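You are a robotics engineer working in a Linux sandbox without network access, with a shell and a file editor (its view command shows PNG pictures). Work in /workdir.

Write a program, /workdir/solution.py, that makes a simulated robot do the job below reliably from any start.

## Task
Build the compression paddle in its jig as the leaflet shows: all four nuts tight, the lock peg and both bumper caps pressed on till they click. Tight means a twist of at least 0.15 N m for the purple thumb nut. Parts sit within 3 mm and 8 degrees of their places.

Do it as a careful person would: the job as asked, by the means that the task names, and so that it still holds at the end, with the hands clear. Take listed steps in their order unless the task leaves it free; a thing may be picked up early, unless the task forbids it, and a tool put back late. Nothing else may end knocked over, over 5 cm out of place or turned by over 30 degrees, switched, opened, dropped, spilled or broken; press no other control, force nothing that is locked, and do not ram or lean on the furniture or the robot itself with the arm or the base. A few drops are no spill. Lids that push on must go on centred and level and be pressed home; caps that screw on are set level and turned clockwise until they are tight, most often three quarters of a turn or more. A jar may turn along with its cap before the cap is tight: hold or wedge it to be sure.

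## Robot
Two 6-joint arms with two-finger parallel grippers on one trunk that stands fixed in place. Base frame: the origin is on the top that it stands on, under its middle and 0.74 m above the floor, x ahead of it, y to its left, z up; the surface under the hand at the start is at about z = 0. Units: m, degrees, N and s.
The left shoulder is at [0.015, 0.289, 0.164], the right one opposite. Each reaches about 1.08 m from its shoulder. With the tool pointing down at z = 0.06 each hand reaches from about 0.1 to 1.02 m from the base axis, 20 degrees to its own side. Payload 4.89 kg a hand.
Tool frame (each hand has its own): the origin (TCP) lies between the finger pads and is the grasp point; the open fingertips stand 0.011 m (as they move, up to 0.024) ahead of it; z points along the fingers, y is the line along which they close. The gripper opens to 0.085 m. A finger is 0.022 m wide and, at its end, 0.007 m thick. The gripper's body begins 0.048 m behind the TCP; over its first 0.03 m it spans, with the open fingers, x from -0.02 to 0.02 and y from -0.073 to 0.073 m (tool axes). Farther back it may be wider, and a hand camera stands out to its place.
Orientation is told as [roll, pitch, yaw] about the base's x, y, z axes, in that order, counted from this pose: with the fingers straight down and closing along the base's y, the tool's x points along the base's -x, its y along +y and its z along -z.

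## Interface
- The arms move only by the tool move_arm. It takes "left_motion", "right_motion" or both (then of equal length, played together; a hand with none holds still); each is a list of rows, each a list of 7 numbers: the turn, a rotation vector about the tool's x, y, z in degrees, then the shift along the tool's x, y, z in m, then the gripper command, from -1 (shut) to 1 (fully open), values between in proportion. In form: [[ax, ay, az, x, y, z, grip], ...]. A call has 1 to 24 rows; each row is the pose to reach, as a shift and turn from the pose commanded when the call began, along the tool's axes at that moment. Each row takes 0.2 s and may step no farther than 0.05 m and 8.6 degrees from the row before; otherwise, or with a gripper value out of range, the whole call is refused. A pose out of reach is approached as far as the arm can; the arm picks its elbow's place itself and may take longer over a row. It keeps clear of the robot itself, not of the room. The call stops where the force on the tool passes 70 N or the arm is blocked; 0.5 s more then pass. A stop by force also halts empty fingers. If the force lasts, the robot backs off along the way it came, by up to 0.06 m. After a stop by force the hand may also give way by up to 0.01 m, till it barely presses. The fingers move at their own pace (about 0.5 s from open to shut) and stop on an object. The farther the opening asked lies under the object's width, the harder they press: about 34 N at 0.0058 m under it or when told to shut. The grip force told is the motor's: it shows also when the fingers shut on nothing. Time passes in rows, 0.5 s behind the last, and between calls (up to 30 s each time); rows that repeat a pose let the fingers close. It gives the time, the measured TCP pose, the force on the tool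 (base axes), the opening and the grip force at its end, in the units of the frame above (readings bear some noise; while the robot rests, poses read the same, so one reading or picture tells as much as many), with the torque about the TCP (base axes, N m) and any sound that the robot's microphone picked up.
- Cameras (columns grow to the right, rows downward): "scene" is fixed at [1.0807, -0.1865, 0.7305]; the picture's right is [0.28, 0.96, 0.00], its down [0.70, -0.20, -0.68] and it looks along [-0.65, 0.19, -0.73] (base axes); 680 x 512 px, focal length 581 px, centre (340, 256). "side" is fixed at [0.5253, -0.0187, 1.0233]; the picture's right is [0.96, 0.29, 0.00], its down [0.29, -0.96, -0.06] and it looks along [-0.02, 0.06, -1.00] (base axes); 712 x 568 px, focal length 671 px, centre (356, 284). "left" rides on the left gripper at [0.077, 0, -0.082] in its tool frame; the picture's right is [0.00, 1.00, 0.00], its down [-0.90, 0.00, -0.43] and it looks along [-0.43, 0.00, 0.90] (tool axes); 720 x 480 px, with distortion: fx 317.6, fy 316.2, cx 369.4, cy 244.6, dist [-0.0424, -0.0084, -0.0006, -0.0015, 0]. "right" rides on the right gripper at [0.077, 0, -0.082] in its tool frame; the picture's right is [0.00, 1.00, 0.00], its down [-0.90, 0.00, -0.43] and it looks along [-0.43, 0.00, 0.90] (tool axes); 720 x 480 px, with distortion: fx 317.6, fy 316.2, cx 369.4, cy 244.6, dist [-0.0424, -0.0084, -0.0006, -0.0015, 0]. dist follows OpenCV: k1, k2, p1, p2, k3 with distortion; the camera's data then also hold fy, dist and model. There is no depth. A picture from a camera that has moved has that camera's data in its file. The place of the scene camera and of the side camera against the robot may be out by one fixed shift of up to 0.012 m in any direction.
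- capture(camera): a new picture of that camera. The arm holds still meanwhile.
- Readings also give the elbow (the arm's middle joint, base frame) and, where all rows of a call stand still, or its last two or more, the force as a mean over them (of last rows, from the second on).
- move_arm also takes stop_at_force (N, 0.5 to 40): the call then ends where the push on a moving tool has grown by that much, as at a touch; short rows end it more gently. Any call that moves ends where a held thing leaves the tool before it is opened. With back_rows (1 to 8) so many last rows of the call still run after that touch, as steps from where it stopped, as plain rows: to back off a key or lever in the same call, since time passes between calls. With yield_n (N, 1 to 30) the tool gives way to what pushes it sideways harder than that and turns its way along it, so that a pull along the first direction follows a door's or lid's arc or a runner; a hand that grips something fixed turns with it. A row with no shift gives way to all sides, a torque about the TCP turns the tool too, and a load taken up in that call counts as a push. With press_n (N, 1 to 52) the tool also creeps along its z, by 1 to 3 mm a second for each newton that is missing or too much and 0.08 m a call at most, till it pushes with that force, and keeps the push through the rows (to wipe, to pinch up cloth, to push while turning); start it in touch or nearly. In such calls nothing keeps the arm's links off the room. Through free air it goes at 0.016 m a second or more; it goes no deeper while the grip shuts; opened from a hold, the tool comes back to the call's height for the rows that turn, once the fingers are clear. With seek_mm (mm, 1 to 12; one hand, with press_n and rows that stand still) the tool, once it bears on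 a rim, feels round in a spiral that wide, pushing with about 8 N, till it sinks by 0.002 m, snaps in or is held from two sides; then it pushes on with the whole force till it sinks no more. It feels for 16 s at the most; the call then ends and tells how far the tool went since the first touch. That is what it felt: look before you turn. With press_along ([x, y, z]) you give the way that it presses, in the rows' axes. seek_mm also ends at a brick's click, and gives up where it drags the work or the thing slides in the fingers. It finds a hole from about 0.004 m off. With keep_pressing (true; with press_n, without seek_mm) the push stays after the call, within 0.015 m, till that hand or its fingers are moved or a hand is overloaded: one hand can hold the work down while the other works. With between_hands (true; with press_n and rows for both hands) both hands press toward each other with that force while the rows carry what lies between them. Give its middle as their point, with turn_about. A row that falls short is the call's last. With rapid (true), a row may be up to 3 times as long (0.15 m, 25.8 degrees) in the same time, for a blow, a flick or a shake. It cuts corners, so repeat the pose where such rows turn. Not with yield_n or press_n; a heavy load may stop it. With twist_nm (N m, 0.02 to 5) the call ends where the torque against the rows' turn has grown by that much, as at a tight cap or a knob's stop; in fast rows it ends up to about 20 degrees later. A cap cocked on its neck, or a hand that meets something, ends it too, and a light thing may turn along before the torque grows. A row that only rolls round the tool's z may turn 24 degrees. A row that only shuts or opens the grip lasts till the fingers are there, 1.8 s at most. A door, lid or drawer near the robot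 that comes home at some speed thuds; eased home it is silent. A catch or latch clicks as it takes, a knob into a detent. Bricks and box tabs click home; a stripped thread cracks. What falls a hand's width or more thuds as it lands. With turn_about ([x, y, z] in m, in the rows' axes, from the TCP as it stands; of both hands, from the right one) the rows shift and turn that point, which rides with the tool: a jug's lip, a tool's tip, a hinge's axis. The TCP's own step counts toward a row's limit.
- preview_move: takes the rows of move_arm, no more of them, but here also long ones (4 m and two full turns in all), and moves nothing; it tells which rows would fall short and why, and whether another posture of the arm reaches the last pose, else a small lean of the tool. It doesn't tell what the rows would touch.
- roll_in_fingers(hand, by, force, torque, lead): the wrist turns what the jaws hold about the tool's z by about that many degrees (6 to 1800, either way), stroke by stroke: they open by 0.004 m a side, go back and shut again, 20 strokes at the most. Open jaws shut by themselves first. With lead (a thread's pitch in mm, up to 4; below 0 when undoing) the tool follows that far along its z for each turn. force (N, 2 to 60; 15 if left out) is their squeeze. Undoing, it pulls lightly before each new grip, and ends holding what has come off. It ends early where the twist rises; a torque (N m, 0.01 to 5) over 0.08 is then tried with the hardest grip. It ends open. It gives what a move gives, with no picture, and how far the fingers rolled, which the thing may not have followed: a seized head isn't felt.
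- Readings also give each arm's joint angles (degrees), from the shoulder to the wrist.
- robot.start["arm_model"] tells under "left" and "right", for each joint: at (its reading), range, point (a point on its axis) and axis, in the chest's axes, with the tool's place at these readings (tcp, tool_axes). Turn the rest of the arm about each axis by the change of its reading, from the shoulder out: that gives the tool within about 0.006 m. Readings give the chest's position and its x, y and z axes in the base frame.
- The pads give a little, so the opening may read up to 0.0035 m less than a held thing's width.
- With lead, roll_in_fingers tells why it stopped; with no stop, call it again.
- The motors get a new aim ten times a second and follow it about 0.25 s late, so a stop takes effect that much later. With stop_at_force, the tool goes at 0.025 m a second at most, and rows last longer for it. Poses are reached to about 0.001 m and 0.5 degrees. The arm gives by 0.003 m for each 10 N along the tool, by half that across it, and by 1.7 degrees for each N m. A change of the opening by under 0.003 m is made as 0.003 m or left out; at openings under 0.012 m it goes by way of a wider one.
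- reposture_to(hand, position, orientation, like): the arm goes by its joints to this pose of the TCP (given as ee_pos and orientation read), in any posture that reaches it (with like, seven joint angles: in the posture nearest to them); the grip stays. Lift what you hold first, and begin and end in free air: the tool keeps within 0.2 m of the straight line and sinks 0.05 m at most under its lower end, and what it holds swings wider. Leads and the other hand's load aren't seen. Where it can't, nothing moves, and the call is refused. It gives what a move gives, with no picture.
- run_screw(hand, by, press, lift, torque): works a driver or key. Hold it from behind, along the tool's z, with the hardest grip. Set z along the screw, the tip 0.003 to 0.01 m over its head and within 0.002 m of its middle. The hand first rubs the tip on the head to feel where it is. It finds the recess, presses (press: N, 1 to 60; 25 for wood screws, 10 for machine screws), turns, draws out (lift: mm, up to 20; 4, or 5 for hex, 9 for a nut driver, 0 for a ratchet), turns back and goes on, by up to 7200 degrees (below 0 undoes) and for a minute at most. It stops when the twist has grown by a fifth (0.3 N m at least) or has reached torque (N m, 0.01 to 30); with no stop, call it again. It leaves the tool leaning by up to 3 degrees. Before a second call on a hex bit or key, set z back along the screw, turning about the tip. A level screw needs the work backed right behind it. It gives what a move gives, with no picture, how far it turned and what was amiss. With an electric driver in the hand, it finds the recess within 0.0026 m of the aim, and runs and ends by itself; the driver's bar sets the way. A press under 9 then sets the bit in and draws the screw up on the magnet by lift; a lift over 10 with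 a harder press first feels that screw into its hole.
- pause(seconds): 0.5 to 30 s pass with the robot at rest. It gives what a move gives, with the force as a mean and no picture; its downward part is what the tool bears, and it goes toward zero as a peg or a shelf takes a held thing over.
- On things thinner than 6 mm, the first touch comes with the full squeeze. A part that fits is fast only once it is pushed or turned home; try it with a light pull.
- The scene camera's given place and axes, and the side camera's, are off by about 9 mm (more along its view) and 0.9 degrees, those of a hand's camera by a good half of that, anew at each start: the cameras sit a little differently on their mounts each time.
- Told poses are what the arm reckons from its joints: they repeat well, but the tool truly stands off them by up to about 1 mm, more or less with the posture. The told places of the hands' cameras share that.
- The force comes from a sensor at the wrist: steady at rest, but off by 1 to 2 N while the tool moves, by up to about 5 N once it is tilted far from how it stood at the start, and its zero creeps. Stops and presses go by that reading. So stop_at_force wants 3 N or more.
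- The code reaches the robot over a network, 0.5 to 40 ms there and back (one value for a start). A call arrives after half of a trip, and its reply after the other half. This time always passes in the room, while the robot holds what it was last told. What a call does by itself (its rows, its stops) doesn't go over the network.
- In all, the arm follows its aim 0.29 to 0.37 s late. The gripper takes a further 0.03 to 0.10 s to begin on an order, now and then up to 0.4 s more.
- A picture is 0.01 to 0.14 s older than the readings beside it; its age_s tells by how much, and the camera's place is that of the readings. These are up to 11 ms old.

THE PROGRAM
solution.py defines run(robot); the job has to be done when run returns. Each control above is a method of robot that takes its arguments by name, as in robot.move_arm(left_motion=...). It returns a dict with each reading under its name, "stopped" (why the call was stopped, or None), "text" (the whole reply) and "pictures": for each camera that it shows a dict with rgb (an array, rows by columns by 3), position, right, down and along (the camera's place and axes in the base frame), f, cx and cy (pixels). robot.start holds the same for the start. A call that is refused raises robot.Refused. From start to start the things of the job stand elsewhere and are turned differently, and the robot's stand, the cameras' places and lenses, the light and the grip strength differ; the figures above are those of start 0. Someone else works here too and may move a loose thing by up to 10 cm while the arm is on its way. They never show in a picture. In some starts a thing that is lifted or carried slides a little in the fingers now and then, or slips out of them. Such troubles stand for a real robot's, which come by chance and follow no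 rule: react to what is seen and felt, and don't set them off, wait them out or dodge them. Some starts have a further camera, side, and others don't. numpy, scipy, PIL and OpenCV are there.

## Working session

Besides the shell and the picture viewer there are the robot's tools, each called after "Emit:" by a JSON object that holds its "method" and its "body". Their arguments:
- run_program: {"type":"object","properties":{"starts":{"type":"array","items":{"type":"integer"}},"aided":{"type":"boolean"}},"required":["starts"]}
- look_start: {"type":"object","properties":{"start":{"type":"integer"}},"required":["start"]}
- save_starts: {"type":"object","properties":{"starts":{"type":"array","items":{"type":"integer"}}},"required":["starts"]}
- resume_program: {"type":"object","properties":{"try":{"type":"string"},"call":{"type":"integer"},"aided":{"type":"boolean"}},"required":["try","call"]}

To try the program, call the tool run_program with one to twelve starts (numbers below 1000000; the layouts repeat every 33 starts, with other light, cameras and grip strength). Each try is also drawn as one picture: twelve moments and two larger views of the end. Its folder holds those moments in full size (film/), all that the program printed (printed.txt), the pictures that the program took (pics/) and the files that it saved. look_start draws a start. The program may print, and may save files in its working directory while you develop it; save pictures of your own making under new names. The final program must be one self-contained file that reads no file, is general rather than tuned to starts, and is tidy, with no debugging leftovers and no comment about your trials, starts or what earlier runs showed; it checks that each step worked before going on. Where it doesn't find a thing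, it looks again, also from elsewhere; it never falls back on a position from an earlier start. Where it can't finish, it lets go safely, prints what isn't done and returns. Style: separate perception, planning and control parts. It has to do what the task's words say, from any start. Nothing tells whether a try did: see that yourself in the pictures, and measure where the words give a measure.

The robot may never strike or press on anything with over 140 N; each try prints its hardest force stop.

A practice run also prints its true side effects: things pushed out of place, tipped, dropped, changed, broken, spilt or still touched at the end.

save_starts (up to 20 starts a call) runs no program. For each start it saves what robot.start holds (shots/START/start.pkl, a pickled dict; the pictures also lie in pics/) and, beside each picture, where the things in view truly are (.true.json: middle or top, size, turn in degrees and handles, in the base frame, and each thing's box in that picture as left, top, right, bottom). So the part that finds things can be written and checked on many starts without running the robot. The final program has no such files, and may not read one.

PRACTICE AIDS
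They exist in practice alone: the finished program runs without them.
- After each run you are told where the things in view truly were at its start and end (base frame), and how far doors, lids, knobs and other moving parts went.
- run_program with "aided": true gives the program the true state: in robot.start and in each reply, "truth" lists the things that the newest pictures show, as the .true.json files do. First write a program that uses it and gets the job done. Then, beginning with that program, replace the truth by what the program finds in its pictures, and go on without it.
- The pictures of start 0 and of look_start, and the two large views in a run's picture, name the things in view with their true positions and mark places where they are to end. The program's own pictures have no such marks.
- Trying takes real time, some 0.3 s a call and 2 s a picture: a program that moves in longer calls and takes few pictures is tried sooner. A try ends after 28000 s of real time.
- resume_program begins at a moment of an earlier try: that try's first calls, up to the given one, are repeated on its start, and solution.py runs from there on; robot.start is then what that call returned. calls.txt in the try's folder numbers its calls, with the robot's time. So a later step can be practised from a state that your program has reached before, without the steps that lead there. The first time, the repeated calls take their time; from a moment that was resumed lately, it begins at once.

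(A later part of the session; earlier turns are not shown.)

```bash
cd /workdir; cat src/f_bench.py src/g_arm.py
```

```text
# ---------------------------------------------------------------------------
# Perception: finding the things, and the model of the bench
# ---------------------------------------------------------------------------
LEAST_SHARE, LEAST_OVERLAP, SURE = 0.5, 0.64, 0.62
NEUTRALS = ("dark", "grey")
SMALL_SHIFT = freedom_of(x=0.5, y=0.5, yaw=0.4)


class Part:
    """One thing where it was last seen; `quality` tells, from 0 to 1, how well it was recognised."""

    def __init__(self, kind, pose, quality=1.0):
        self.kind, self.pose, self.quality = kind, pose, quality

    @property
    def centre(self):
        return self.pose.at([0, 0, self.kind.height / 2])

    @property
    def bottom(self):
        return self.pose.at(self.kind.shape.corners)[:, 2].min()

    @property
    def upright(self):
        return self.pose.tilt < 30

    @property
    def lying(self):
        return 30 <= self.pose.tilt < 150

    @property
    def screen(self):
        return self.kind.shape, self.pose

    def overlaps(self, other):
        return (flat_distance(self.centre, other.centre) < 0.8 * self.kind.width
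                or self.covers(other.centre, [other.kind.colour]))

    def covers(self, xy, colours):
        """Whether a piece in one of these colours lies over the spot."""
        start = self.pose.local([[xy[0], xy[1], -0.01]])
        return any(piece.blocks(start, UP[None] @ self.pose.R, 4 * MM)[0] for name, piece in self.kind.shape.pieces
                   if name in colours and not isinstance(piece, Rim))


def resting(kind, xy, floor, yaw, tilt=0):
    """The pose of a part on the floor with its middle over xy, and its top tilted toward `yaw`."""
    part = Part(kind, Pose(R=turn(UP, yaw) @ turn(Y_AXIS, tilt)))
    return part.pose.shifted(np.r_[xy[:2] - part.centre[:2], floor - part.bottom])


def best_views(views, point, count):
    """The pictures that show the point best."""
    def rank(view):
        sight = view.camera.p - point
        return (sight @ sight) ** 2 / max(sight[2], 1e-3)
    shown = [view for view in views if view.shows(point)]
    return sorted(shown, key=rank)[:count]


def best_fit(fits):
    return max(fits, key=lambda fit: fit.share)


def attitudes(blob, floor):
    """A round part's ways to rest on this floor, each matched to its patch of colour."""
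    kind = blob.kind

    def match(yaw, tilt):
        return blob.match(resting(kind, blob.at_height(floor + kind.radius), floor, yaw, tilt))

    rough = best_fit(match(yaw, kind.lying_tilt) for yaw in range(0, 360 if kind is PEG else 180, 12))
    lying = best_fit(match(bearing(rough.pose.R[:, 2]) + yaw, kind.lying_tilt) for yaw in range(-8, 9, 2))
    return [match(0, 0), lying] + ([match(0, 180)] if kind is PEG else [])


def bore_first(part, views):
    """The pose of a cap, turned so that its foot is the end with the dark bore."""
    def steepness(view):
        return unit(view.camera.p - part.centre) @ part.pose.R[:, 2]

    view = max(views, key=lambda view: abs(steepness(view)))
    top_seen = steepness(view) > 0
    inner, outer = (view.sample(view.project(part.pose.at(padded(points * MM, top_seen * part.kind.height)))).mean()
                    for points in (ring(0, 2), ring(5, 6.5)))
    if (inner < 0.7 * outer) == top_seen:
        return part.pose @ Pose(UP * part.kind.height, turn(X_AXIS, 180))
    return part.pose


def fit_resting(part, views, reaches, screens):
    """Slide and turn a part on its floor till its edges agree with the pictures."""
    fit = fit_pose(views, part.kind.shape, part.pose, reaches=reaches, screens=screens, pivot=part.centre)
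    if part.kind is CAP:
        fit.pose = bore_first(Part(CAP, fit.pose), views)
    return fit


class Bench:
    """What is known of the table and the things on it. `built` holds the jig and the parts in it, by name."""

    def __init__(self):
        self.leaflet = self.table = None
        self.trays, self.loose, self.built = [], [], {}
        self.clutter = np.zeros((0, 3))

    @property
    def jig(self):
        return self.built[JIG.name].pose

    @property
    def parts(self):
        """All things that take up room; of the glints that look like the peg, only the likeliest counts."""
        doubtful = sorted((part for part in self.loose if part.kind is PEG), key=lambda part: part.quality)[:-1]
        return [part for part in self.loose if part not in doubtful] + list(self.built.values())

    @property
    def screens(self):
        return [(SHEET, self.leaflet @ SHEET_ON_LEAFLET)] if self.leaflet else []

    def screens_round(self, part):
        """The things that may hide this part."""
        near = [other for other in self.parts if other is not part and flat_distance(other.centre, part.centre) < 0.2]
        return self.screens + [other.screen for other in near]

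    def wanted(self, kind):
        return PARTS[kind] - sum(part.kind is kind for part in self.built.values())

    def on_table(self, xy, margin=0.0):
        return cv2.pointPolygonTest(self.table, (float(xy[0]), float(xy[1])), True) > margin

    def floor(self, xy):
        """The height at which a small part would rest on this spot."""
        inside = any(np.all(np.abs(tray.local([xy[0], xy[1], 0])[:2]) < (0.108, 0.138)) for tray in self.trays)
        return max([inside * TRAY_FLOOR] + [part.pose.p[2] + DECKS[part.kind] for part in self.built.values()
                                            if part.kind in DECKS and part.covers(xy, NEUTRALS)])

    def find_jig(self, views, centre, half):
        for _, xy, yaw in TopView(views, centre, half, 4 * MM).search(JIG.pattern, count=1):
            self.built[JIG.name] = Part(JIG, Pose.level((*xy, 0), yaw))

    def follow_jig(self, views, screens=()):
        """Where the jig is seen to have moved, move all that is built with it; tells whether it has."""
        screens = self.screens + list(screens)
        covered = screens + [part.screen for part in self.built.values() if part.kind is not JIG]
        if fit_pose(views, JIG.shape, self.jig, SMALL_SHIFT, reaches=(2,), screens=covered).share > LEAST_SHARE:
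            return False
        for _, xy, yaw in TopView(views, self.jig.p, 0.25, 4 * MM).search(JIG.pattern, count=1):
            fit = fit_pose(views, JIG.shape, Pose.level((*xy, 0), yaw), reaches=(12, 6, 3, 2), screens=screens)
            if fit.share > LEAST_SHARE and (flat_distance(fit.pose.p, self.jig.p) > 2 * MM
                                            or fit.pose.angle_to(self.jig) > 1.5):
                motion = fit.pose @ self.jig.inverse()
                for part in self.built.values():
                    part.pose = motion @ part.pose
                return True
        return False

    def find_leaflet(self, views, centre, half):
        for _, xy, yaw in TopView(views, centre, half, 4 * MM).search(LEAFLET_PATTERN, count=1):
            fit = fit_pose(views, SHEET, Pose.level((*xy, 0), yaw) @ SHEET_ON_LEAFLET, reaches=(10, 6, 4, 3))
            self.leaflet = fit.pose @ SHEET_ON_LEAFLET.inverse()

    def find_furnishings(self, views, centre, half):
        """Find the table's outline, the trays, and any large pink heap."""
        top = TopView(views, centre, half, 4 * MM, self.screens)
        bare = ndimage.binary_opening(top.layer("bare", 0.0) > 0.7, iterations=5)
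        labels, _ = ndimage.label(ndimage.binary_dilation(bare, iterations=6))
        largest = labels == 1 + np.argmax(np.bincount(labels.ravel())[1:])
        self.table = cv2.convexHull(top.xy[bare & largest].astype(np.float32))
        self.trays = [fit_pose(views, TRAY, Pose.level((*xy, 0), yaw), screens=self.screens).pose
                      for _, xy, yaw in top.search(TRAY_PATTERN, count=2)]
        heaps = [(z, ndimage.binary_opening(top.layer("purple", z) > 0.7, iterations=6)) for z in (0.03, 0.06, 0.09)]
        self.clutter = np.concatenate([np.insert(top.xy[::3, ::3][heap[::3, ::3]], 2, z, 1) for z, heap in heaps])

    def update(self, views, centre, half):
        """Bring the loose parts up to date round the centre; returns those that were seen."""
        top = TopView(views, centre, half, 1.5 * MM if half < 0.2 else 2 * MM, self.screens)
        self.loose = [old for old in self.loose if self.wanted(old.kind) and not self.vacated(top, old)]
        seen = []
        for kind in filter(self.wanted, PARTS):
            for part in self.detect(views, top, kind):
                twins = [old for old in self.loose if old.kind is kind and old.overlaps(part)]
                if kind.radius or all(part.quality > 0.6 * old.quality for old in twins):
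                    self.loose = [old for old in self.loose if old not in twins] + [part]
                    seen.append(part)
        return [part for part in seen if part in self.loose]

    def forget(self, part):
        self.loose = [other for other in self.loose if other is not part]

    def recognise(self, part, view):
        """Update the bench round a part from a close picture; returns the part as seen in it, or None."""
        seen = [other for other in self.update([view], part.centre, 0.12) if other.kind is part.kind
                and flat_distance(other.centre, part.centre) < 0.02 and (other.kind is not PEG or other.quality > SURE)]
        if seen:
            return min(seen, key=lambda other: flat_distance(other.centre, part.centre))
        return part if part in self.loose and not part.kind.radius and self.sharpen(part, [view]) else None

    def sharpen(self, part, views):
        """Fit a loose part to close pictures; tells whether they show its edges where they were."""
        if part.kind is PEG and not part.upright:
            return False
        fit = fit_resting(part, views, (4, 3, 2), self.screens_round(part))
        found = fit.share > LEAST_SHARE and fit.agreeing > 25
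        if found:
            part.pose = fit.pose
        return found

    def detect(self, views, top, kind):
        others = list(self.built.values()) + [part for part in self.loose if part.kind.width > 1.5 * kind.width
                                              or part.kind is ARM and kind is PEG]
        found = []
        for score, xy, yaw in top.search(kind.pattern, 2 * MM, 24 if kind is PEG else 10):
            best = best_views(views, np.r_[xy, kind.height], 2)
            if not best or not self.lies_in_the_open(top, kind, xy):
                continue
            fit = self.settle_round(best, kind, xy) if kind.radius else self.settle_long(best, kind, xy, yaw)
            part = Part(kind, fit.pose, score * fit.share)
            taken = any(other.covers(part.centre, NEUTRALS if kind is PEG else [kind.colour]) for other in others)
            if fit.share > (LEAST_OVERLAP if kind is PEG else LEAST_SHARE) and not taken:
                found += [] if any(part.overlaps(other) for other in found) else [part]
        return found

    def settle_long(self, views, kind, xy, yaw):
        """Turn the find of a pattern into a fitted pose."""
        return best_fit(fit_resting(Part(kind, resting(kind, xy, self.floor(xy), yaw + flip)), views, (8, 5, 3, 2),
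                                    self.screens) for flip in ((0, 180) if kind.two_ended else (0,)))

    def settle_round(self, views, kind, xy):
        """Find how a round part rests, and on which of the floors along the line of sight."""
        blob = Blob(views[0], kind, np.r_[xy, 0.016])
        spots = [blob.at_height(z + kind.radius) for z in np.arange(0, 0.055, 2 * MM)]
        floors = {floor for spot in spots if abs((floor := self.floor(spot)) + kind.radius - spot[2]) < 1.1 * MM}
        fits = [fit for floor in floors or [self.floor(xy)] for fit in attitudes(blob, floor)]
        if kind is PEG:
            return best_fit(fits)
        return best_fit(fit_resting(Part(kind, fit.pose), views, (4, 3, 2), self.screens) for fit in fits)

    def lies_in_the_open(self, top, kind, xy):
        """A part lies on the table, in front of the leaflet; a small one has bare ground round it, or the jig."""
        x, y, _ = self.leaflet.local([xy[0], xy[1], 0])
        if not self.on_table(xy, -0.01) or np.hypot(*xy) < 0.065 or abs(x) < 0.215 and y < 0.003:
            return False
        if not kind.radius or kind is not PEG and flat_distance(xy, self.jig.p) < 0.14:
            return True
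        return top.read(top.layer("bare", 2 * MM), xy + ring(20, 28) * MM).mean() > 0.3

    def vacated(self, top, part):
        middle = part.centre[:2] + ring(0, 4) * MM
        if part.kind is CUP:
            middle = np.concatenate([middle + s * 0.05 * part.pose.R[:2, 0] for s in SIDES])
        return top.read(top.layer("bare", round(part.centre[2] + 0.004, 2)), middle).mean() > 0.85

    def refit(self, name, views, screens=()):
        """Bring the pose of the jig, or of a part in it, up to date; tells whether the pictures show it there."""
        part = self.built[name]
        fit = fit_pose(views, part.kind.shape, part.pose, SMALL_SHIFT, reaches=(4, 3, 2),
                       screens=self.screens_round(part) + list(screens))
        found = fit.share > LEAST_SHARE and fit.agreeing > 30
        if found:
            part.pose = fit.pose
        return found


# ---------------------------------------------------------------------------
# Planning: an arm's reach, and the room that it needs
# ---------------------------------------------------------------------------
FULL_OPENING = 0.085
ROLL_LIMIT = 168.0


class Linkage:
    """One arm in its elbow-up posture; the tool hangs beyond the wrist, unless that is `flipped`."""

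    def __init__(self, start, side):
        model = start["arm_model"][side]
        point = np.array(model["point"]) + start["chest position"]
        tcp, across = np.array(model["tcp"]) + start["chest position"], np.array(model["axis"][1])
        self.sign = 1 if side == "left" else -1
        self.base, self.ranges = point[0], np.array(model["range"])
        self.shoulder_offset, self.elbow_offset, self.wrist_offset = (
            abs((point[i] - point[0]) @ across) for i in (1, 3, 5))
        self.upper, self.fore = (np.linalg.norm(np.cross(point[b] - point[a], across)) for a, b in ((1, 3), (3, 4)))
        self.wrist = abs((point[6] - point[5]) @ np.array(model["axis"][5]))
        self.tool = abs((tcp - point[5]) @ np.array(model["axis"][6]))
        self.flipped = start[f"{side}_joint angles"][5] < 0

    def posture(self, position, pointing):
        return Posture(self, np.asarray(position, float), np.asarray(pointing, float))

    def roll(self, pose):
        """How far the last joint stands from the middle of its range."""
        rest = self.posture(pose.p, pose.R[:, 2]).rest_axes
        return bearing(rest.T @ pose.R[:, 0])

    def pose(self, position, pointing, roll):
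        return Pose(position, self.posture(position, pointing).rest_axes @ turn(UP, roll))

    def line(self, start, goal, pace, turn_pace):
        """Poses along a straight line, with the tool turned the way that keeps the last joint in its range."""
        rolls = self.roll(start), self.roll(goal)

        def between(share):
            return self.pose(start.p + share * (goal.p - start.p),
                             unit(start.R[:, 2] + share * (goal.R[:, 2] - start.R[:, 2])),
                             rolls[0] + share * (rolls[1] - rolls[0]))

        fine = [between(share) for share in np.linspace(0, 1, 13)]
        sharpest = 12 * max(a.angle_to(b) for a, b in zip(fine, fine[1:]))
        count = max(1, int(np.ceil(max(np.linalg.norm(goal.p - start.p) / pace, sharpest / turn_pace))))
        return [between(i / count) for i in range(1, count + 1)]

    def parked(self):
        """High over its own shoulder, leaning away from the bench."""
        ahead = heading(-self.sign * 14)
        inward = -self.sign * np.cross(UP, ahead)
        return self.pose(self.base * (1, 1, 0) + 0.22 * ahead + self.wrist_offset * inward + 0.56 * UP, -UP, 0)


class Posture:
    """Where an arm's joints are while its tool is at a position and points a given way."""

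    def __init__(self, arm, position, pointing):
        self.arm, self.pointing = arm, pointing
        self.hub = position - arm.tool * pointing
        radius = flat_distance(self.hub, arm.base)
        self.swing = bearing(self.hub - arm.base) + arm.sign * np.degrees(np.arcsin(min(1, arm.wrist_offset / radius)))
        ahead, left = heading(self.swing), heading(self.swing + 90)
        self.inward = -arm.sign * left
        self.outward = unit(np.cross(pointing, left))
        self.rest_axes = np.c_[-self.outward, np.cross(self.outward, pointing), pointing]
        self.wrist = self.hub + (1 if arm.flipped else -1) * arm.wrist * self.outward
        out, up = (self.wrist - arm.base) @ ahead, self.wrist[2] - arm.base[2]
        span = np.hypot(out, up)
        self.bend, lift = (float(np.degrees(np.arccos(np.clip(cosine, -1, 1)))) for cosine in (
            (span ** 2 - arm.upper ** 2 - arm.fore ** 2) / (2 * arm.upper * arm.fore),
            (span ** 2 + arm.upper ** 2 - arm.fore ** 2) / (2 * arm.upper * span)))
        self.lean = 90 - np.degrees(np.arctan2(up, out)) - lift
        self.elbow = arm.base + arm.upper * (turn(left, self.lean) @ UP)
        self.reachable = radius > arm.wrist_offset + 0.05 and out > 0.02 and 18 < self.bend < 156.5

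    def joints(self, roll):
        """The seven joint readings of this posture."""
        arm = self.arm
        drop = np.degrees(np.arctan2(self.outward[2], self.outward @ heading(self.swing)))
        sideways = np.degrees(np.arccos(self.pointing @ self.inward))
        return [-arm.sign * self.swing, self.lean, 0.0, self.bend, self.lean + self.bend + drop, sideways,
                -arm.sign * roll]

    def allows(self, roll):
        joints = np.array(self.joints(roll))[[0, 1, 4, 5]]
        low, high = self.arm.ranges[[0, 1, 4, 5]].T
        return self.reachable and abs(roll) <= ROLL_LIMIT and bool(np.all((joints > low + 4) & (joints < high - 4)))

    def links(self):
        """Capsules (end, end, radius) round the links, from the foot to the flange."""
        arm, inward = self.arm, self.inward
        shoulder, forearm = arm.shoulder_offset * inward, arm.elbow_offset * inward
        wrist_end = self.wrist - arm.wrist_offset * inward
        return [(arm.base * (1, 1, 0), arm.base + 0.02 * UP, 0.070),
                (arm.base, arm.base + 1.1 * shoulder, 0.062),
                (arm.base + shoulder, self.elbow + shoulder, 0.058),
                (self.elbow + forearm, self.elbow + 1.1 * shoulder, 0.060),
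                (self.elbow + forearm, wrist_end + forearm, 0.042),
                (wrist_end - 0.012 * inward, self.wrist, 0.044),
                (self.wrist - 0.015 * self.outward, self.hub, 0.044),
                (self.hub - 0.015 * self.pointing, self.hub + (arm.tool - 0.115) * self.pointing, 0.044)]
```

```bash
cd /workdir; cat src/gg_room.py; cat dev/xlib.py
```

```text
TRUNK = Shape(("grey", Cylinder(0, 0, 56, (0, 70))), ("dark", Box((-140, 72), (-36, 36), (60, 112))),
              ("dark", Cylinder(-10, 0, 30, (112, 600))), spacing=10.0)
HAND_CAMERA = Box((35, 105), (-25, 25), (-125, -65))
AMPLE_GAP, TRAVEL_GAP, LEAST_GAP = 20 * MM, 8 * MM, 1.2 * MM
SLIDE = 6 * MM  # room is kept for a load that slides down in the fingers


def beads(links):
    """Balls (x, y, z, radius) that fill the capsules."""
    return np.array([(*point, radius + 2 * MM) for a, b, radius in links
                     for point in np.linspace(a, b, int(np.linalg.norm(b - a) / 0.025) + 2)])


@lru_cache(None)
def hand_boxes(opening):
    return Shape(*gripper(opening).pieces, ("black", HAND_CAMERA)).bounds


def box_gap(balls, pose, lows, highs):
    """The least distance between the balls and boxes that stand in the pose's frame."""
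    points, reach = pose.local(balls[:, :3]), balls[:, 3:] + AMPLE_GAP
    near = np.all((points > lows.min(0) - reach) & (points < highs.max(0) + reach), 1)
    if not near.any():
        return AMPLE_GAP
    outside = np.maximum(np.maximum(lows[:, None] - points[near], points[near] - highs[:, None]), 0)
    return float((np.sqrt((outside ** 2).sum(-1).min(0)) - balls[near, 3]).min())


class Room:
    """The space that one arm may use: all but the things on the bench, the trunk and the other arm."""

    def __init__(self, arm, bench, other_links, but=None):
        self.arm, self.bench = arm, bench
        low = [part.pose.at(part.kind.shape.skin) for part in bench.parts if part is not but]
        low += [tray.at(TRAY_RIM.skin) for tray in bench.trays]
        groups = [padded(np.concatenate([np.zeros((0, 3))] + low), 0.0), padded(TRUNK.skin, 4 * MM),
                  padded(bench.clutter, 20 * MM), padded(beads(other_links)[:, :3], 0.08)]
        groups += [padded(pose.at(shape.skin), 7 * MM) for shape, pose in bench.screens]
        self.balls = np.concatenate(groups)
        self.floor_plan = cKDTree(self.balls[self.balls[:, 2] < 0.2, :2])
        self.trees = [(cKDTree(group[:, :3]), group[0, 3]) for group in groups if len(group)]

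    def gap(self, tool, opening, load=None):
        """How much room is left round the arm and its load, up to AMPLE_GAP; below zero if the pose is impossible."""
        posture = self.arm.posture(tool.p, tool.R[:, 2])
        if not posture.allows(bearing(posture.rest_axes.T @ tool.R[:, 0])):
            return -1.0
        links = posture.links()
        moving, own = beads(links[2:]), beads(links[:5]) + (0, 0, 0, 6 * MM)
        gaps = [(tree.query(moving[:, :3], distance_upper_bound=radius + 0.09)[0] - moving[:, 3]).min() - radius - 4 * MM
                for tree, radius in self.trees]
        gaps += [(moving[:, 2] - moving[:, 3]).min() - 10 * MM, tool.at(HAND_CAMERA.corners())[:, 2].min() - 8 * MM]
        balls = np.concatenate([self.balls, own])
        gaps.append(box_gap(balls, tool, *hand_boxes(round(opening, 3))))
        if load:
            gaps += [box_gap(balls, (tool @ load.pose).raised(-sag), *load.kind.shape.bounds) for sag in (0, SLIDE)]
        return min(AMPLE_GAP, *gaps)

    def route(self, start, goal, opening, load=None):
        """The poses to pass on the lowest clear way to the goal, or None."""
        ends = [(pose.p, max(self.gap(pose, opening, load), -0.01) - 1 * MM) for pose in (start, goal)]

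        def clear(vias):
            for a, b in zip([start] + vias, vias):
                for pose in self.arm.line(a, b, 0.015, 8.0):
                    wanted = min(TRAVEL_GAP, *(gap + 0.15 * np.linalg.norm(pose.p - p) for p, gap in ends))
                    if self.gap(pose, opening, load) < wanted:
                        return False
            return True

        if clear([goal]):
            return [goal]
        roll = (self.arm.roll(start) + self.arm.roll(goal)) / 2
        for open_place in (self.bench.jig.p, self.arm.base + 0.28 * heading(-self.arm.sign * 30)):
            for rise in (0.0, 0.015, 0.03, 0.05, 0.08, 0.12, 0.17, 0.24):
                height = min(start.p[2], goal.p[2]) + rise
                up, over = (pose.at_height(max(pose.p[2], height)) for pose in (start, goal))
                hub = self.arm.pose(open_place, -UP, roll).at_height(height)
                for vias in ([up, over], [up, hub, over], [hub]):
                    if clear(vias + [goal]):
                        return vias + [goal]
        return None

    def viewpoint(self, point, now, distance, earlier, then=None):
        """A pose from which the camera sees the point, from another side than in the `earlier` poses or `then`."""
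        def cost(pose, tilt):
            alike = sum(weight for other, weight in others if pose.R[:2, 0] @ other.R[:2, 0] > 0.35)
            turning = sum(abs(self.arm.roll(pose) - self.arm.roll(end)) for end in (now, then) if end)
            return 6 * abs(tilt) + 400 * alike + turning

        others = [(pose, 0.6 ** age) for age, pose in enumerate(reversed(earlier + [then] * bool(then)))]
        options = []
        for tilt, yaw in product((0, -25, 25, 45), YAWS):
            axes = leaning(yaw, tilt)
            pose = Pose(point - axes[:, 2] * distance, axes)
            options.append((cost(pose, tilt), pose))
        for _, pose in sorted(options, key=lambda option: option[0]):
            if self.gap(pose, FULL_OPENING) >= TRAVEL_GAP:
                return pose
        return None

    def has_room_for(self, part):
        footprint = part.pose.at(part.kind.shape.skin)[::3, :2]
        return self.floor_plan.query(footprint)[0].min() > 8 * MM and all(
            self.bench.on_table(xy, 0.02) for xy in part.pose.at(part.kind.shape.corners)[::4])

    def free_spots(self, near, radius):
        """Level spots with this much room, within easy reach, the nearest first."""
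        grid = patch(*((c - 0.36, c + 0.36) for c in self.bench.jig.p[:2]), 0.012)
        reach = np.linalg.norm(grid - self.arm.base[:2], axis=1)
        room = self.floor_plan.query(grid)[0]
        cost = np.linalg.norm(grid - near[:2], axis=1) - 3 * np.minimum(room, radius + 0.025)
        cost[(room < radius) | (reach < 0.3) | (reach > 0.8)] = np.inf
        while np.isfinite(cost.min()):
            spot = grid[cost.argmin()]
            if self.bench.on_table(spot, radius + 0.03):
                cost[np.linalg.norm(grid - spot, axis=1) < 0.035] = np.inf
                yield spot
            else:
                cost[cost.argmin()] = np.inf


# ---------------------------------------------------------------------------
# Planning: grasps and transfers
# ---------------------------------------------------------------------------
YAWS = range(0, 360, 15)
FINGER_HALF_WIDTH = 11.0
HOVER = 0.06
GOOD_GAP, GOOD_BITE, LEAST_BITE = 5 * MM, 6 * MM, -2 * MM
HOLDS = {  # for an upright part, as {choice: cost}: fingertips over its foot (mm), shift (mm), turn (degrees)
    CUP: ({14: 0, 20: 2}, {0: 0}, {0: 0, 15: 0.2, -15: 0.2, 30: 0.4, -30: 0.4, 45: 0.8, -45: 0.8}),
    BLOCK: ({10: 0, 16: 2}, {0: 0, 12: 3, -12: 3}, {0: 0}),
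    ARM: ({2.5: 0, 9: 8}, {0: 0, 18: 3, -18: 3}, {0: 0}),
    NUT: ({3: 0, 9.5: 4}, {0: 0, 4: 2, -4: 2}, None),
    CAP: ({3: 0, 9.5: 4}, {0: 0, 5: 2, -5: 2}, None),
    PEG: ({5: 0, 9.5: 1}, {0: 0, 5: 2, -5: 2}, None),
    RED_PIN: ({14: 0}, {0: 0, 6: 2, -6: 2}, None),
    YELLOW_PIN: ({14: 0}, {0: 0, 6: 2, -6: 2}, None),
}
SLACKS = {12: 0, 7: 2}
TILTS = {0: 0, -15: 3, 15: 3, -30: 4, 30: 4, 45: 6, 55: 8}
STEEPEST_TILT = 70


def leaning(yaw, tilt):
    """The tool's axes, leaning about the line along which it closes; a positive tilt lifts the camera's side."""
    return turn(UP, yaw) @ turn(Y_AXIS, tilt) @ FINGERS_DOWN


class Grasp:
    """A way to take a part where it is.

    The closed fingertips end `height` over its underside and `shift` beside its middle, and open `slack` wider than
    `width` (mm). The part is to be turned over by `tip` degrees about the line along which the fingers close.
    """

    def __init__(self, part, cost, yaw, tilt, height, shift, width, slack, tip=0):
        self.part, self.cost, self.tip = part, cost * MM, tip
        self.yaw, self.tilt, self.height, self.shift = yaw, tilt, height, shift
        self.width, self.opening = width, width + slack * MM

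    @cached_property
    def tool(self):
        lean, axes = FINGER_HALF_WIDTH * np.sin(np.radians(self.tilt)), leaning(self.yaw, self.tilt)
        offset = heading(self.yaw) * (self.shift - lean) + UP * (self.height + abs(lean))
        tips = np.r_[self.part.centre[:2], self.part.bottom] + offset * MM
        return Pose(tips - axes[:, 2] * fingertip_reach(self.width), axes)

    @property
    def held(self):
        """The part's pose in the tool's frame."""
        return self.tool.inverse() @ self.part.pose

    @property
    def bite(self):
        """How far within the edge of the pads a round part is pressed."""
        if not self.part.kind.radius:
            return GOOD_BITE
        across, _, ahead = self.held.at(np.outer(self.part.kind.waist, UP)).T
        return np.minimum(FINGER_HALF_WIDTH * MM - np.abs(across), fingertip_reach(self.width) - ahead).max()

    @property
    def plain(self):
        """Upright, centred and as deep as the part allows."""
        return self.tilt == self.shift == 0 and self.height == min(HOLDS[self.part.kind][0])


def carrying_grasps(part):
    """Grasps that keep the part's attitude."""
    kind = part.kind
    heights, shifts, turns = HOLDS[kind]
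    if part.lying:
        top = bearing(part.pose.R[:, 2])
        heights, shifts = {2: 0, 9.5: 4}, {0: 0, 4: 0.5, -4: 0.5, 7: 1, -7: 1}
        spans = [(top + yaw, kind.height if yaw % 180 else kind.width, yaw % 180 / 45) for yaw in range(0, 360, 90)]
    elif kind.radius:
        spans = [(yaw, kind.width, 0) for yaw in YAWS]
    else:
        spans = [(part.pose.yaw + yaw + flip, kind.width, cost) for yaw, cost in turns.items() for flip in (0, 180)]
    slacks = {5: 0} if kind is CUP else SLACKS
    return [Grasp(part, cost + TILTS[tilt] + heights[height] + shifts[shift] + slacks[slack],
                  yaw, tilt, height, shift, width, slack)
            for (yaw, width, cost), tilt, height, shift, slack in product(spans, TILTS, heights, shifts, slacks)]


def turning_grasps(part):
    """Grasps that stand a lying part up, or lay one down that stands on its head."""
    kind = part.kind
    if not part.lying:
        return [Grasp(part, cost, yaw, 60, 2.5, 16.5 - kind.radius / MM, kind.width, slack, -90)
                for yaw in YAWS for slack, cost in SLACKS.items()]
    foot = bearing(-part.pose.R[:, 2])
    return [Grasp(part, cost + extra, foot + flip, tilt, 1.5, kind.height / MM / 2 + shift, kind.width, slack,
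                  min(part.pose.tilt, STEEPEST_TILT - tilt))
            for flip in ((0,) if kind.two_ended else (0, 180))
            for tilt, shift, extra in ((-30, -17.5, 0), (-30, -13.5, 3), (-20, -16.5, 2), (-20, -13, 5))
            for slack, cost in SLACKS.items()]


class Transfer:
    """A grasp, and the pose in which its part is to be let go: in its seat (`final`), or on a free spot."""

    def __init__(self, grasp, goal, final=False):
        self.grasp, self.goal, self.final = grasp, goal, final


class Planner:
    """Plans how a part gets to its seat from the tool's pose `now`; `barred` are tool poses that have failed."""

    def __init__(self, room, now, barred):
        self.room, self.now, self.barred = room, now, barred

    def access(self, tool, width, opening):
        """The least gap while the fingers come down to the tool's pose and close, or open and go up."""
        gap = self.room.gap(tool, width)
        for height in (0.0, HOVER, 0.012, 0.03):
            if gap >= LEAST_GAP:
                gap = min(gap, self.room.gap(tool.raised(height), opening))
        return gap

    def penalty(self, tool):
        return 20 * MM * sum(flat_distance(tool.p, bad.p) < 0.008 and tool.angle_to(bad) < 20 for bad in self.barred)

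    def usable(self, grasps):
        """The grasps for which there is room, the best first."""
        def cost(grasp):
            return grasp.cost + abs(wrap(grasp.yaw + 180 - self.now.yaw)) / 200 * MM

        waiting = []
        for grasp in sorted(grasps, key=cost):
            while waiting and waiting[0][0] <= cost(grasp):
                yield waiting.pop(0)[1]
            if grasp.bite > LEAST_BITE and (gap := self.access(grasp.tool, grasp.width, grasp.opening)) >= LEAST_GAP:
                risk = max(0.0, GOOD_GAP - gap) + 2 * max(0.0, GOOD_BITE - grasp.bite) + self.penalty(grasp.tool)
                waiting.append((cost(grasp) + risk, grasp))
                waiting.sort(key=lambda entry: entry[0])
        yield from (grasp for _, grasp in waiting)

    def best_of(self, tools, width, opening, sweep=(0,), near=None):
        """The index of the tool pose with the most room and the least turning, or None."""
        arm, losses = self.room.arm, []
        for tool in tools:
            gap = self.access(tool, width, opening)
            for roll in sweep:
                if gap >= LEAST_GAP and roll:
                    gap = min(gap, self.room.gap(tool @ Pose(R=turn(UP, roll)), opening))
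            turning = abs(arm.roll(tool) - arm.roll(near or self.now)) / 200 * MM
            losses.append(max(0.0, GOOD_GAP - gap) + turning + self.penalty(tool) if gap >= LEAST_GAP else np.inf)
        return int(np.argmin(losses)) if np.isfinite(min(losses)) else None

    def to_seat(self, part, step, tries):
        seats = [step.seat(self.room.bench) @ Pose(R=turn(UP, yaw)) for yaw in step.turns]
        grasps = [grasp for grasp in carrying_grasps(part) if grasp.plain or not part.kind.radius]
        for grasp in islice(self.usable(grasps), 2 if part.kind.radius else tries):
            tools = [seat @ grasp.held.inverse() for seat in seats]
            best = self.best_of(tools, grasp.width, grasp.opening, step.sweep, grasp.tool)
            if best is not None:
                return Transfer(grasp, seats[best], final=True)
        return None

    def to_free_spot(self, grasp, step, near):
        """Where to set the part down so that it can be taken again in a better way."""
        part, kind = grasp.part, grasp.part.kind
        for spot in islice(self.room.free_spots(near, kind.width / 2 + 0.026), 12):
            for spin in sorted(YAWS, key=lambda yaw: abs(wrap(yaw))):
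                turned = Part(kind, Pose(R=turn(UP, spin) @ turn(grasp.tool.R[:, 1], grasp.tip) @ part.pose.R))
                shift = np.r_[spot - turned.centre[:2], self.room.bench.floor(spot) - turned.bottom]
                rested = Part(kind, turned.pose.shifted(shift))
                tool = rested.pose @ grasp.held.inverse()
                if self.penalty(tool) or not self.room.has_room_for(rested):
                    continue
                if self.access(tool, grasp.width, grasp.opening) < 3 * MM:
                    continue
                onward = self.to_seat(rested, step, 6) if rested.upright else next(self.usable(turning_grasps(rested)), None)
                if onward and self.room.route(grasp.tool.raised(HOVER), tool.raised(HOVER / 2), grasp.width,
                                              Part(kind, grasp.held)):
                    return Transfer(grasp, rested.pose)
        return None

    def plan(self, part, step):
        """The next transfer of a part on its way to the step's seat, or None."""
        if part.upright and (direct := self.to_seat(part, step, 30)):
            return direct
        for grasps in ([] if part.upright else turning_grasps(part), carrying_grasps(part)):
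            for grasp in islice(self.usable(grasps), 6):
                if transfer := self.to_free_spot(grasp, step, part.centre):
                    return transfer
        return None


# ---------------------------------------------------------------------------
# Planning: the steps of the leaflet
# ---------------------------------------------------------------------------
class Step:
    """One part to put in. Its seat lies at `offset` (mm) in the frame of its base, or of both its bases.

    On its way down it meets the work `entry` mm over the seat, and rests `rest` mm over it till it is fastened.
    """

    def __init__(self, name, kind, bases, offset, entry, rest=0.0):
        self.name, self.kind, self.bases = name, kind, bases
        self.offset, self.entry, self.rest = Pose(np.array(offset) * MM), entry * MM, rest * MM
        self.turns = YAWS if kind.radius else (0,) if kind.two_ended else (0, 180)
        self.sweep = range(-120, 121, 30) if kind is NUT else (0,)

    def seat(self, bench):
        first, *others = (bench.built[name].pose @ self.offset for name in self.bases)
        if not others:
            return first
        along = first.p - others[0].p
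        return Pose.level((first.p + others[0].p) / 2 - unit(along) * np.mean(ARM_HOLES) * MM, bearing(along))

    def push(self, bench):
        """The direction of a press. On an arm's free end it leans inward, as a straight push would tip the work up."""
        inward = unit((bench.jig.at([0, -0.02, 0]) - self.seat(bench).p) * (1, 1, 0))
        return unit(0.55 * inward - UP) if self.kind is CAP else -UP


NAMED_SIDES = {"left": -1, "right": 1}
STEPS = (
    Step("cup", CUP, ["jig"], (0, -43, 10), 7),
    Step("block", BLOCK, ["jig"], (0, 57, 10), 9.5),
    *(Step(f"{side} arm", ARM, ["block", "cup"], (60 * s, 0, 28), 18) for side, s in NAMED_SIDES.items()),
    *(Step(f"{side} nut on the {base}", NUT, [base], (60 * s, 0, 40), 6, 6)
      for base in ("block", "cup") for side, s in NAMED_SIDES.items()),
    Step("yellow pin", YELLOW_PIN, ["block"], (30, 0, 17), 11),
    Step("red pin", RED_PIN, ["block"], (-30, 0, 17), 11),
    Step("lock peg", PEG, ["block"], (0, 0, 28), 8, 7.5),
    *(Step(f"{side} cap", CAP, [f"{side} arm"], (ARM_POST, 0, 12), 8, 1.2) for side in NAMED_SIDES))


# ======== dev logging ========
import pickle,time,os,traceback
np.set_printoptions(precision=1,suppress=True,linewidth=200)
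LOG=open('log.txt','w'); SHOTS=[]; STATE={'t':0,'job':None,'truth':None,'fit':Fit(None,0,1)}
def log(*a): print('%6.1f'%STATE['t'],*a,file=LOG,flush=True)
def brief(r): return ' '.join(l for l in r['text'].split('\n') if not l.startswith(('clock','left_','right_','chest','left joints','right joints'))).replace("the force on the tool changed by as much as was asked; the commanded pose now lies on the row's line, as far along as the tool got",'TOUCH')[:300]
_read=Hand.read
def read(self,reply):
    _read(self,reply); STATE['t']=reply.get('clock',STATE['t']); self.force=np.array(reply[self.side+'_force']); self.moment=np.array(reply[self.side+'_moment']); self.squeeze=reply[self.side+'_grip_force']
    b=brief(reply) if reply is not self.robot.start else ''
    if b.strip(): log('   ~',self.side,self.pose.p*1000,'F',self.force,'M',np.round(self.moment*100),'w%.1f g%.0f'%(self.opening*1000,self.squeeze),b)
    return reply
Hand.read=read
def look(self):
    r=self.robot.capture(camera=self.side); pic=r['pictures'][self.side]; STATE['truth']=r.get('truth')
    who='/'.join(f.name for f in traceback.extract_stack()[-7:-1] if f.name not in('w','do','run','_run','<module>','<listcomp>'))
    n=len(SHOTS); SHOTS.append(dict(pic={k:v for k,v in pic.items() if k!='rgb'},p=self.pose.p,R=self.pose.R,opening=self.opening,truth=r.get('truth'),who=who,t=STATE['t'],mount=(self.lens.mount.p,self.lens.mount.R),gain=self.lens.gain))
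    cv2.imwrite('v%03d.png'%n,pic['rgb'][...,::-1]); pickle.dump(SHOTS,open('shots.pkl','wb')); log('  look',n,who)
    return View(pic,self.pose,self.opening,self.lens)
Hand.look=look
NAME={'cup':'spot cup','block':'block','side arm':'side arm','nut':'nut','cap':'cap','red pin':'red','yellow pin':'yellow','lock peg':'peg','jig':'jig'}
def vs(p):
    l=[t for t in STATE['truth'] or [] if NAME[p.kind.name] in t['name']]
    s='%s %s t%.0f q%.2f'%(p.kind.name,p.centre*1000,p.pose.tilt,p.quality)
    if not l: return s
    t=min(l,key=lambda t:flat_distance(t['centre'],p.centre))
    return s+' | true-est %s z%.1f tilt %s'%((np.array(t['centre'])-p.centre)[:2]*1000,(t['foot_top_z'][0]-p.bottom)*1000,t['tilt'])
def wrap_(owner,name,after=None,before=None):
    f=getattr(owner,name) if isinstance(owner,type) else owner[name]
    def w(*a,**k):
        if before: before(*a,**k)
        r=f(*a,**k)
        if after: after(r,*a,**k)
        return r
    setattr(owner,name,w) if isinstance(owner,type) else owner.__setitem__(name,w)
_print=print
def print(*a,**k):
    if 'file' in k: return _print(*a,**k)
    log('PRINT',*a); _print('%.0f'%STATE['t'],*a)
def dump(job,name): pickle.dump(dict(mount=(job.hand.lens.mount.p,job.hand.lens.mount.R),gain=job.hand.lens.gain,leaflet=(job.bench.leaflet.p,job.bench.leaflet.R),table=job.bench.table,trays=[(t.p,t.R) for t in job.bench.trays],clutter=job.bench.clutter,
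    loose=[(p.kind.name,p.pose.p,p.pose.R,p.quality) for p in job.bench.loose],built={n:(p.kind.name,p.pose.p,p.pose.R) for n,p in job.bench.built.items()},aim=(job.hand.aim.p,job.hand.aim.R),calls=STATE.get('calls',0)),open('state_%s.pkl'%name.replace(' ','_'),'wb'))
wrap_(Job,'do',before=lambda j,s,*a:(log('STEP',s.name,'loose',len(j.bench.loose),'call',STATE.get('calls')),dump(j,s.name)))
wrap_(Job,'pick',before=lambda j,g:log(' pick',vs(g.part),'yaw%.0f tilt%d h%.1f s%.1f open%.0f tip%d roll%.0f'%(g.yaw,g.tilt,g.height,g.shift,g.opening*1000,g.tip,j.hand.arm.roll(g.tool))),after=lambda r,j,g:log(' held w%.1f g%.0f'%(j.hand.opening*1000,j.hand.squeeze)))
wrap_(Job,'set_down',before=lambda j,g:log(' set_down at',g.p*1000,'tilt %.0f'%g.tilt))
wrap_(Hand,'lower',after=lambda r,h,g,s:log('  lowered, off goal',(h.pose.p-g.p)*1000,'F',h.force))
wrap_(Hand,'press',after=lambda r,h,f,d:log('  press',f,h.pose.p*1000,'F',h.force,'clicks',h.clicks))
def true_in_tool(view,kind,pose):
    p=Part(kind,view.tool@pose); l=[t for t in STATE['truth'] or [] if NAME[kind.name] in t['name']]
    if not l: return ''
    t=min(l,key=lambda t:flat_distance(t['centre'],p.centre)); d=np.array(t['centre'])-p.centre; d[2]=t['foot_top_z'][0]-p.bottom
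    return '%s tilt %s'%(d@view.tool.R*1000,t['tilt'])
wrap_(globals(),'fit_pose',after=lambda r,*a,**k:STATE.__setitem__('fit',r))
def _rf0(b,name,*a,**k): STATE['old']=b.built[name].pose
def _rf(ok,b,name,*a,**k):
    r=STATE['fit']; log('  refit' if ok else '  REFIT FAILED',name,'d',(r.pose.p-STATE['old'].p)*1000,'%.1f deg share %.2f n%d'%(wrap(r.pose.yaw-STATE['old'].yaw),r.share,r.agreeing),vs(b.built[name]).split('|')[-1] if STATE['truth'] else '')
wrap_(Bench,'refit',before=_rf0,after=_rf)
def _fj(r,b,views,screens=()):
    log('  JIG MOVED' if r else '  jig','share %.2f n%d'%(STATE['fit'].share,STATE['fit'].agreeing),('in tool '+true_in_tool(views[0],STATE['job'].load.kind,STATE['job'].load.pose)) if screens and STATE['truth'] else '')
wrap_(Bench,'follow_jig',after=_fj)
def _sh0(b,part,*a): STATE['old']=part.centre
wrap_(Bench,'sharpen',before=_sh0,after=lambda r,b,part,*a:log('  sharpen',r,'d',(part.centre-STATE['old'])*1000,'share %.2f n%d'%(STATE['fit'].share,STATE['fit'].agreeing)))
wrap_(Bench,'recognise',after=lambda r,b,p,v:log('  recognised',vs(r) if r else 'NONE for '+vs(p)))
wrap_(globals(),'calibrate',after=lambda r,v,*a:log('calibrated share %.2f n%d views %d mount'%(r.share,r.agreeing,len(v)),(v[0].lens.mount.p-Lens.NOMINAL.p)*1000))
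wrap_(Job,'prepare',after=lambda r,j:log('prepared',[p.kind.name[:4]+('%.2f'%p.quality if p.kind is PEG else '') for p in j.bench.loose]))
wrap_(Job,'__init__',after=lambda r,j,*a:STATE.__setitem__('job',j))

class Counting:
    def __init__(s,robot,start=None): s.r=robot; s.Refused=robot.Refused; s.start=start or robot.start
    def __getattr__(s,n):
        f=getattr(s.r,n)
        def w(**k):
            r=f(**k); STATE['calls']=STATE.get('calls',0)+1; return r
        return w
def restore(robot,folder,name):
    """Job as it was before the named step of an earlier try."""
    d=pickle.load(open('/workdir/runs/%s/state_%s.pkl'%(folder,name.replace(' ','_')),'rb')); st=pickle.load(open('/workdir/runs/%s/start.pkl'%folder,'rb'))
    pickle.dump(st,open('start.pkl','wb')); STATE['calls']=d['calls']; r=Counting(robot,st); job=Job(r); rep=r.pause(seconds=0.5); job.hand.read(rep); job.idle.read(rep)
    job.hand.arm.flipped=False; job.hand.aim=Pose(*d['aim']); job.hand.grip=FULL_OPENING; job.idle.aim=job.idle.pose
    K={k.name:k for k in list(PARTS)+[JIG]}; B=job.bench; B.leaflet=Pose(*d['leaflet']); B.table=d['table']; B.trays=[Pose(*t) for t in d['trays']]; B.clutter=d['clutter']
    B.loose=[Part(K[k],Pose(p,R),q) for k,p,R,q in d['loose']]; B.built={n:Part(K[k],Pose(p,R)) for n,(k,p,R) in d['built'].items()}
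    job.hand.lens.mount=Pose(*d['mount']); job.hand.lens.gain=d['gain']; job.to_do=job.to_do[[s.name for s in STEPS].index(name):]; job.prepare=lambda:None
    return job
_run=run
def run(robot):
    pickle.dump({k:v for k,v in robot.start.items() if k!='pictures'},open('start.pkl','wb'))
    try: _run(Counting(robot))
    except Exception: log(traceback.format_exc()); raise
```

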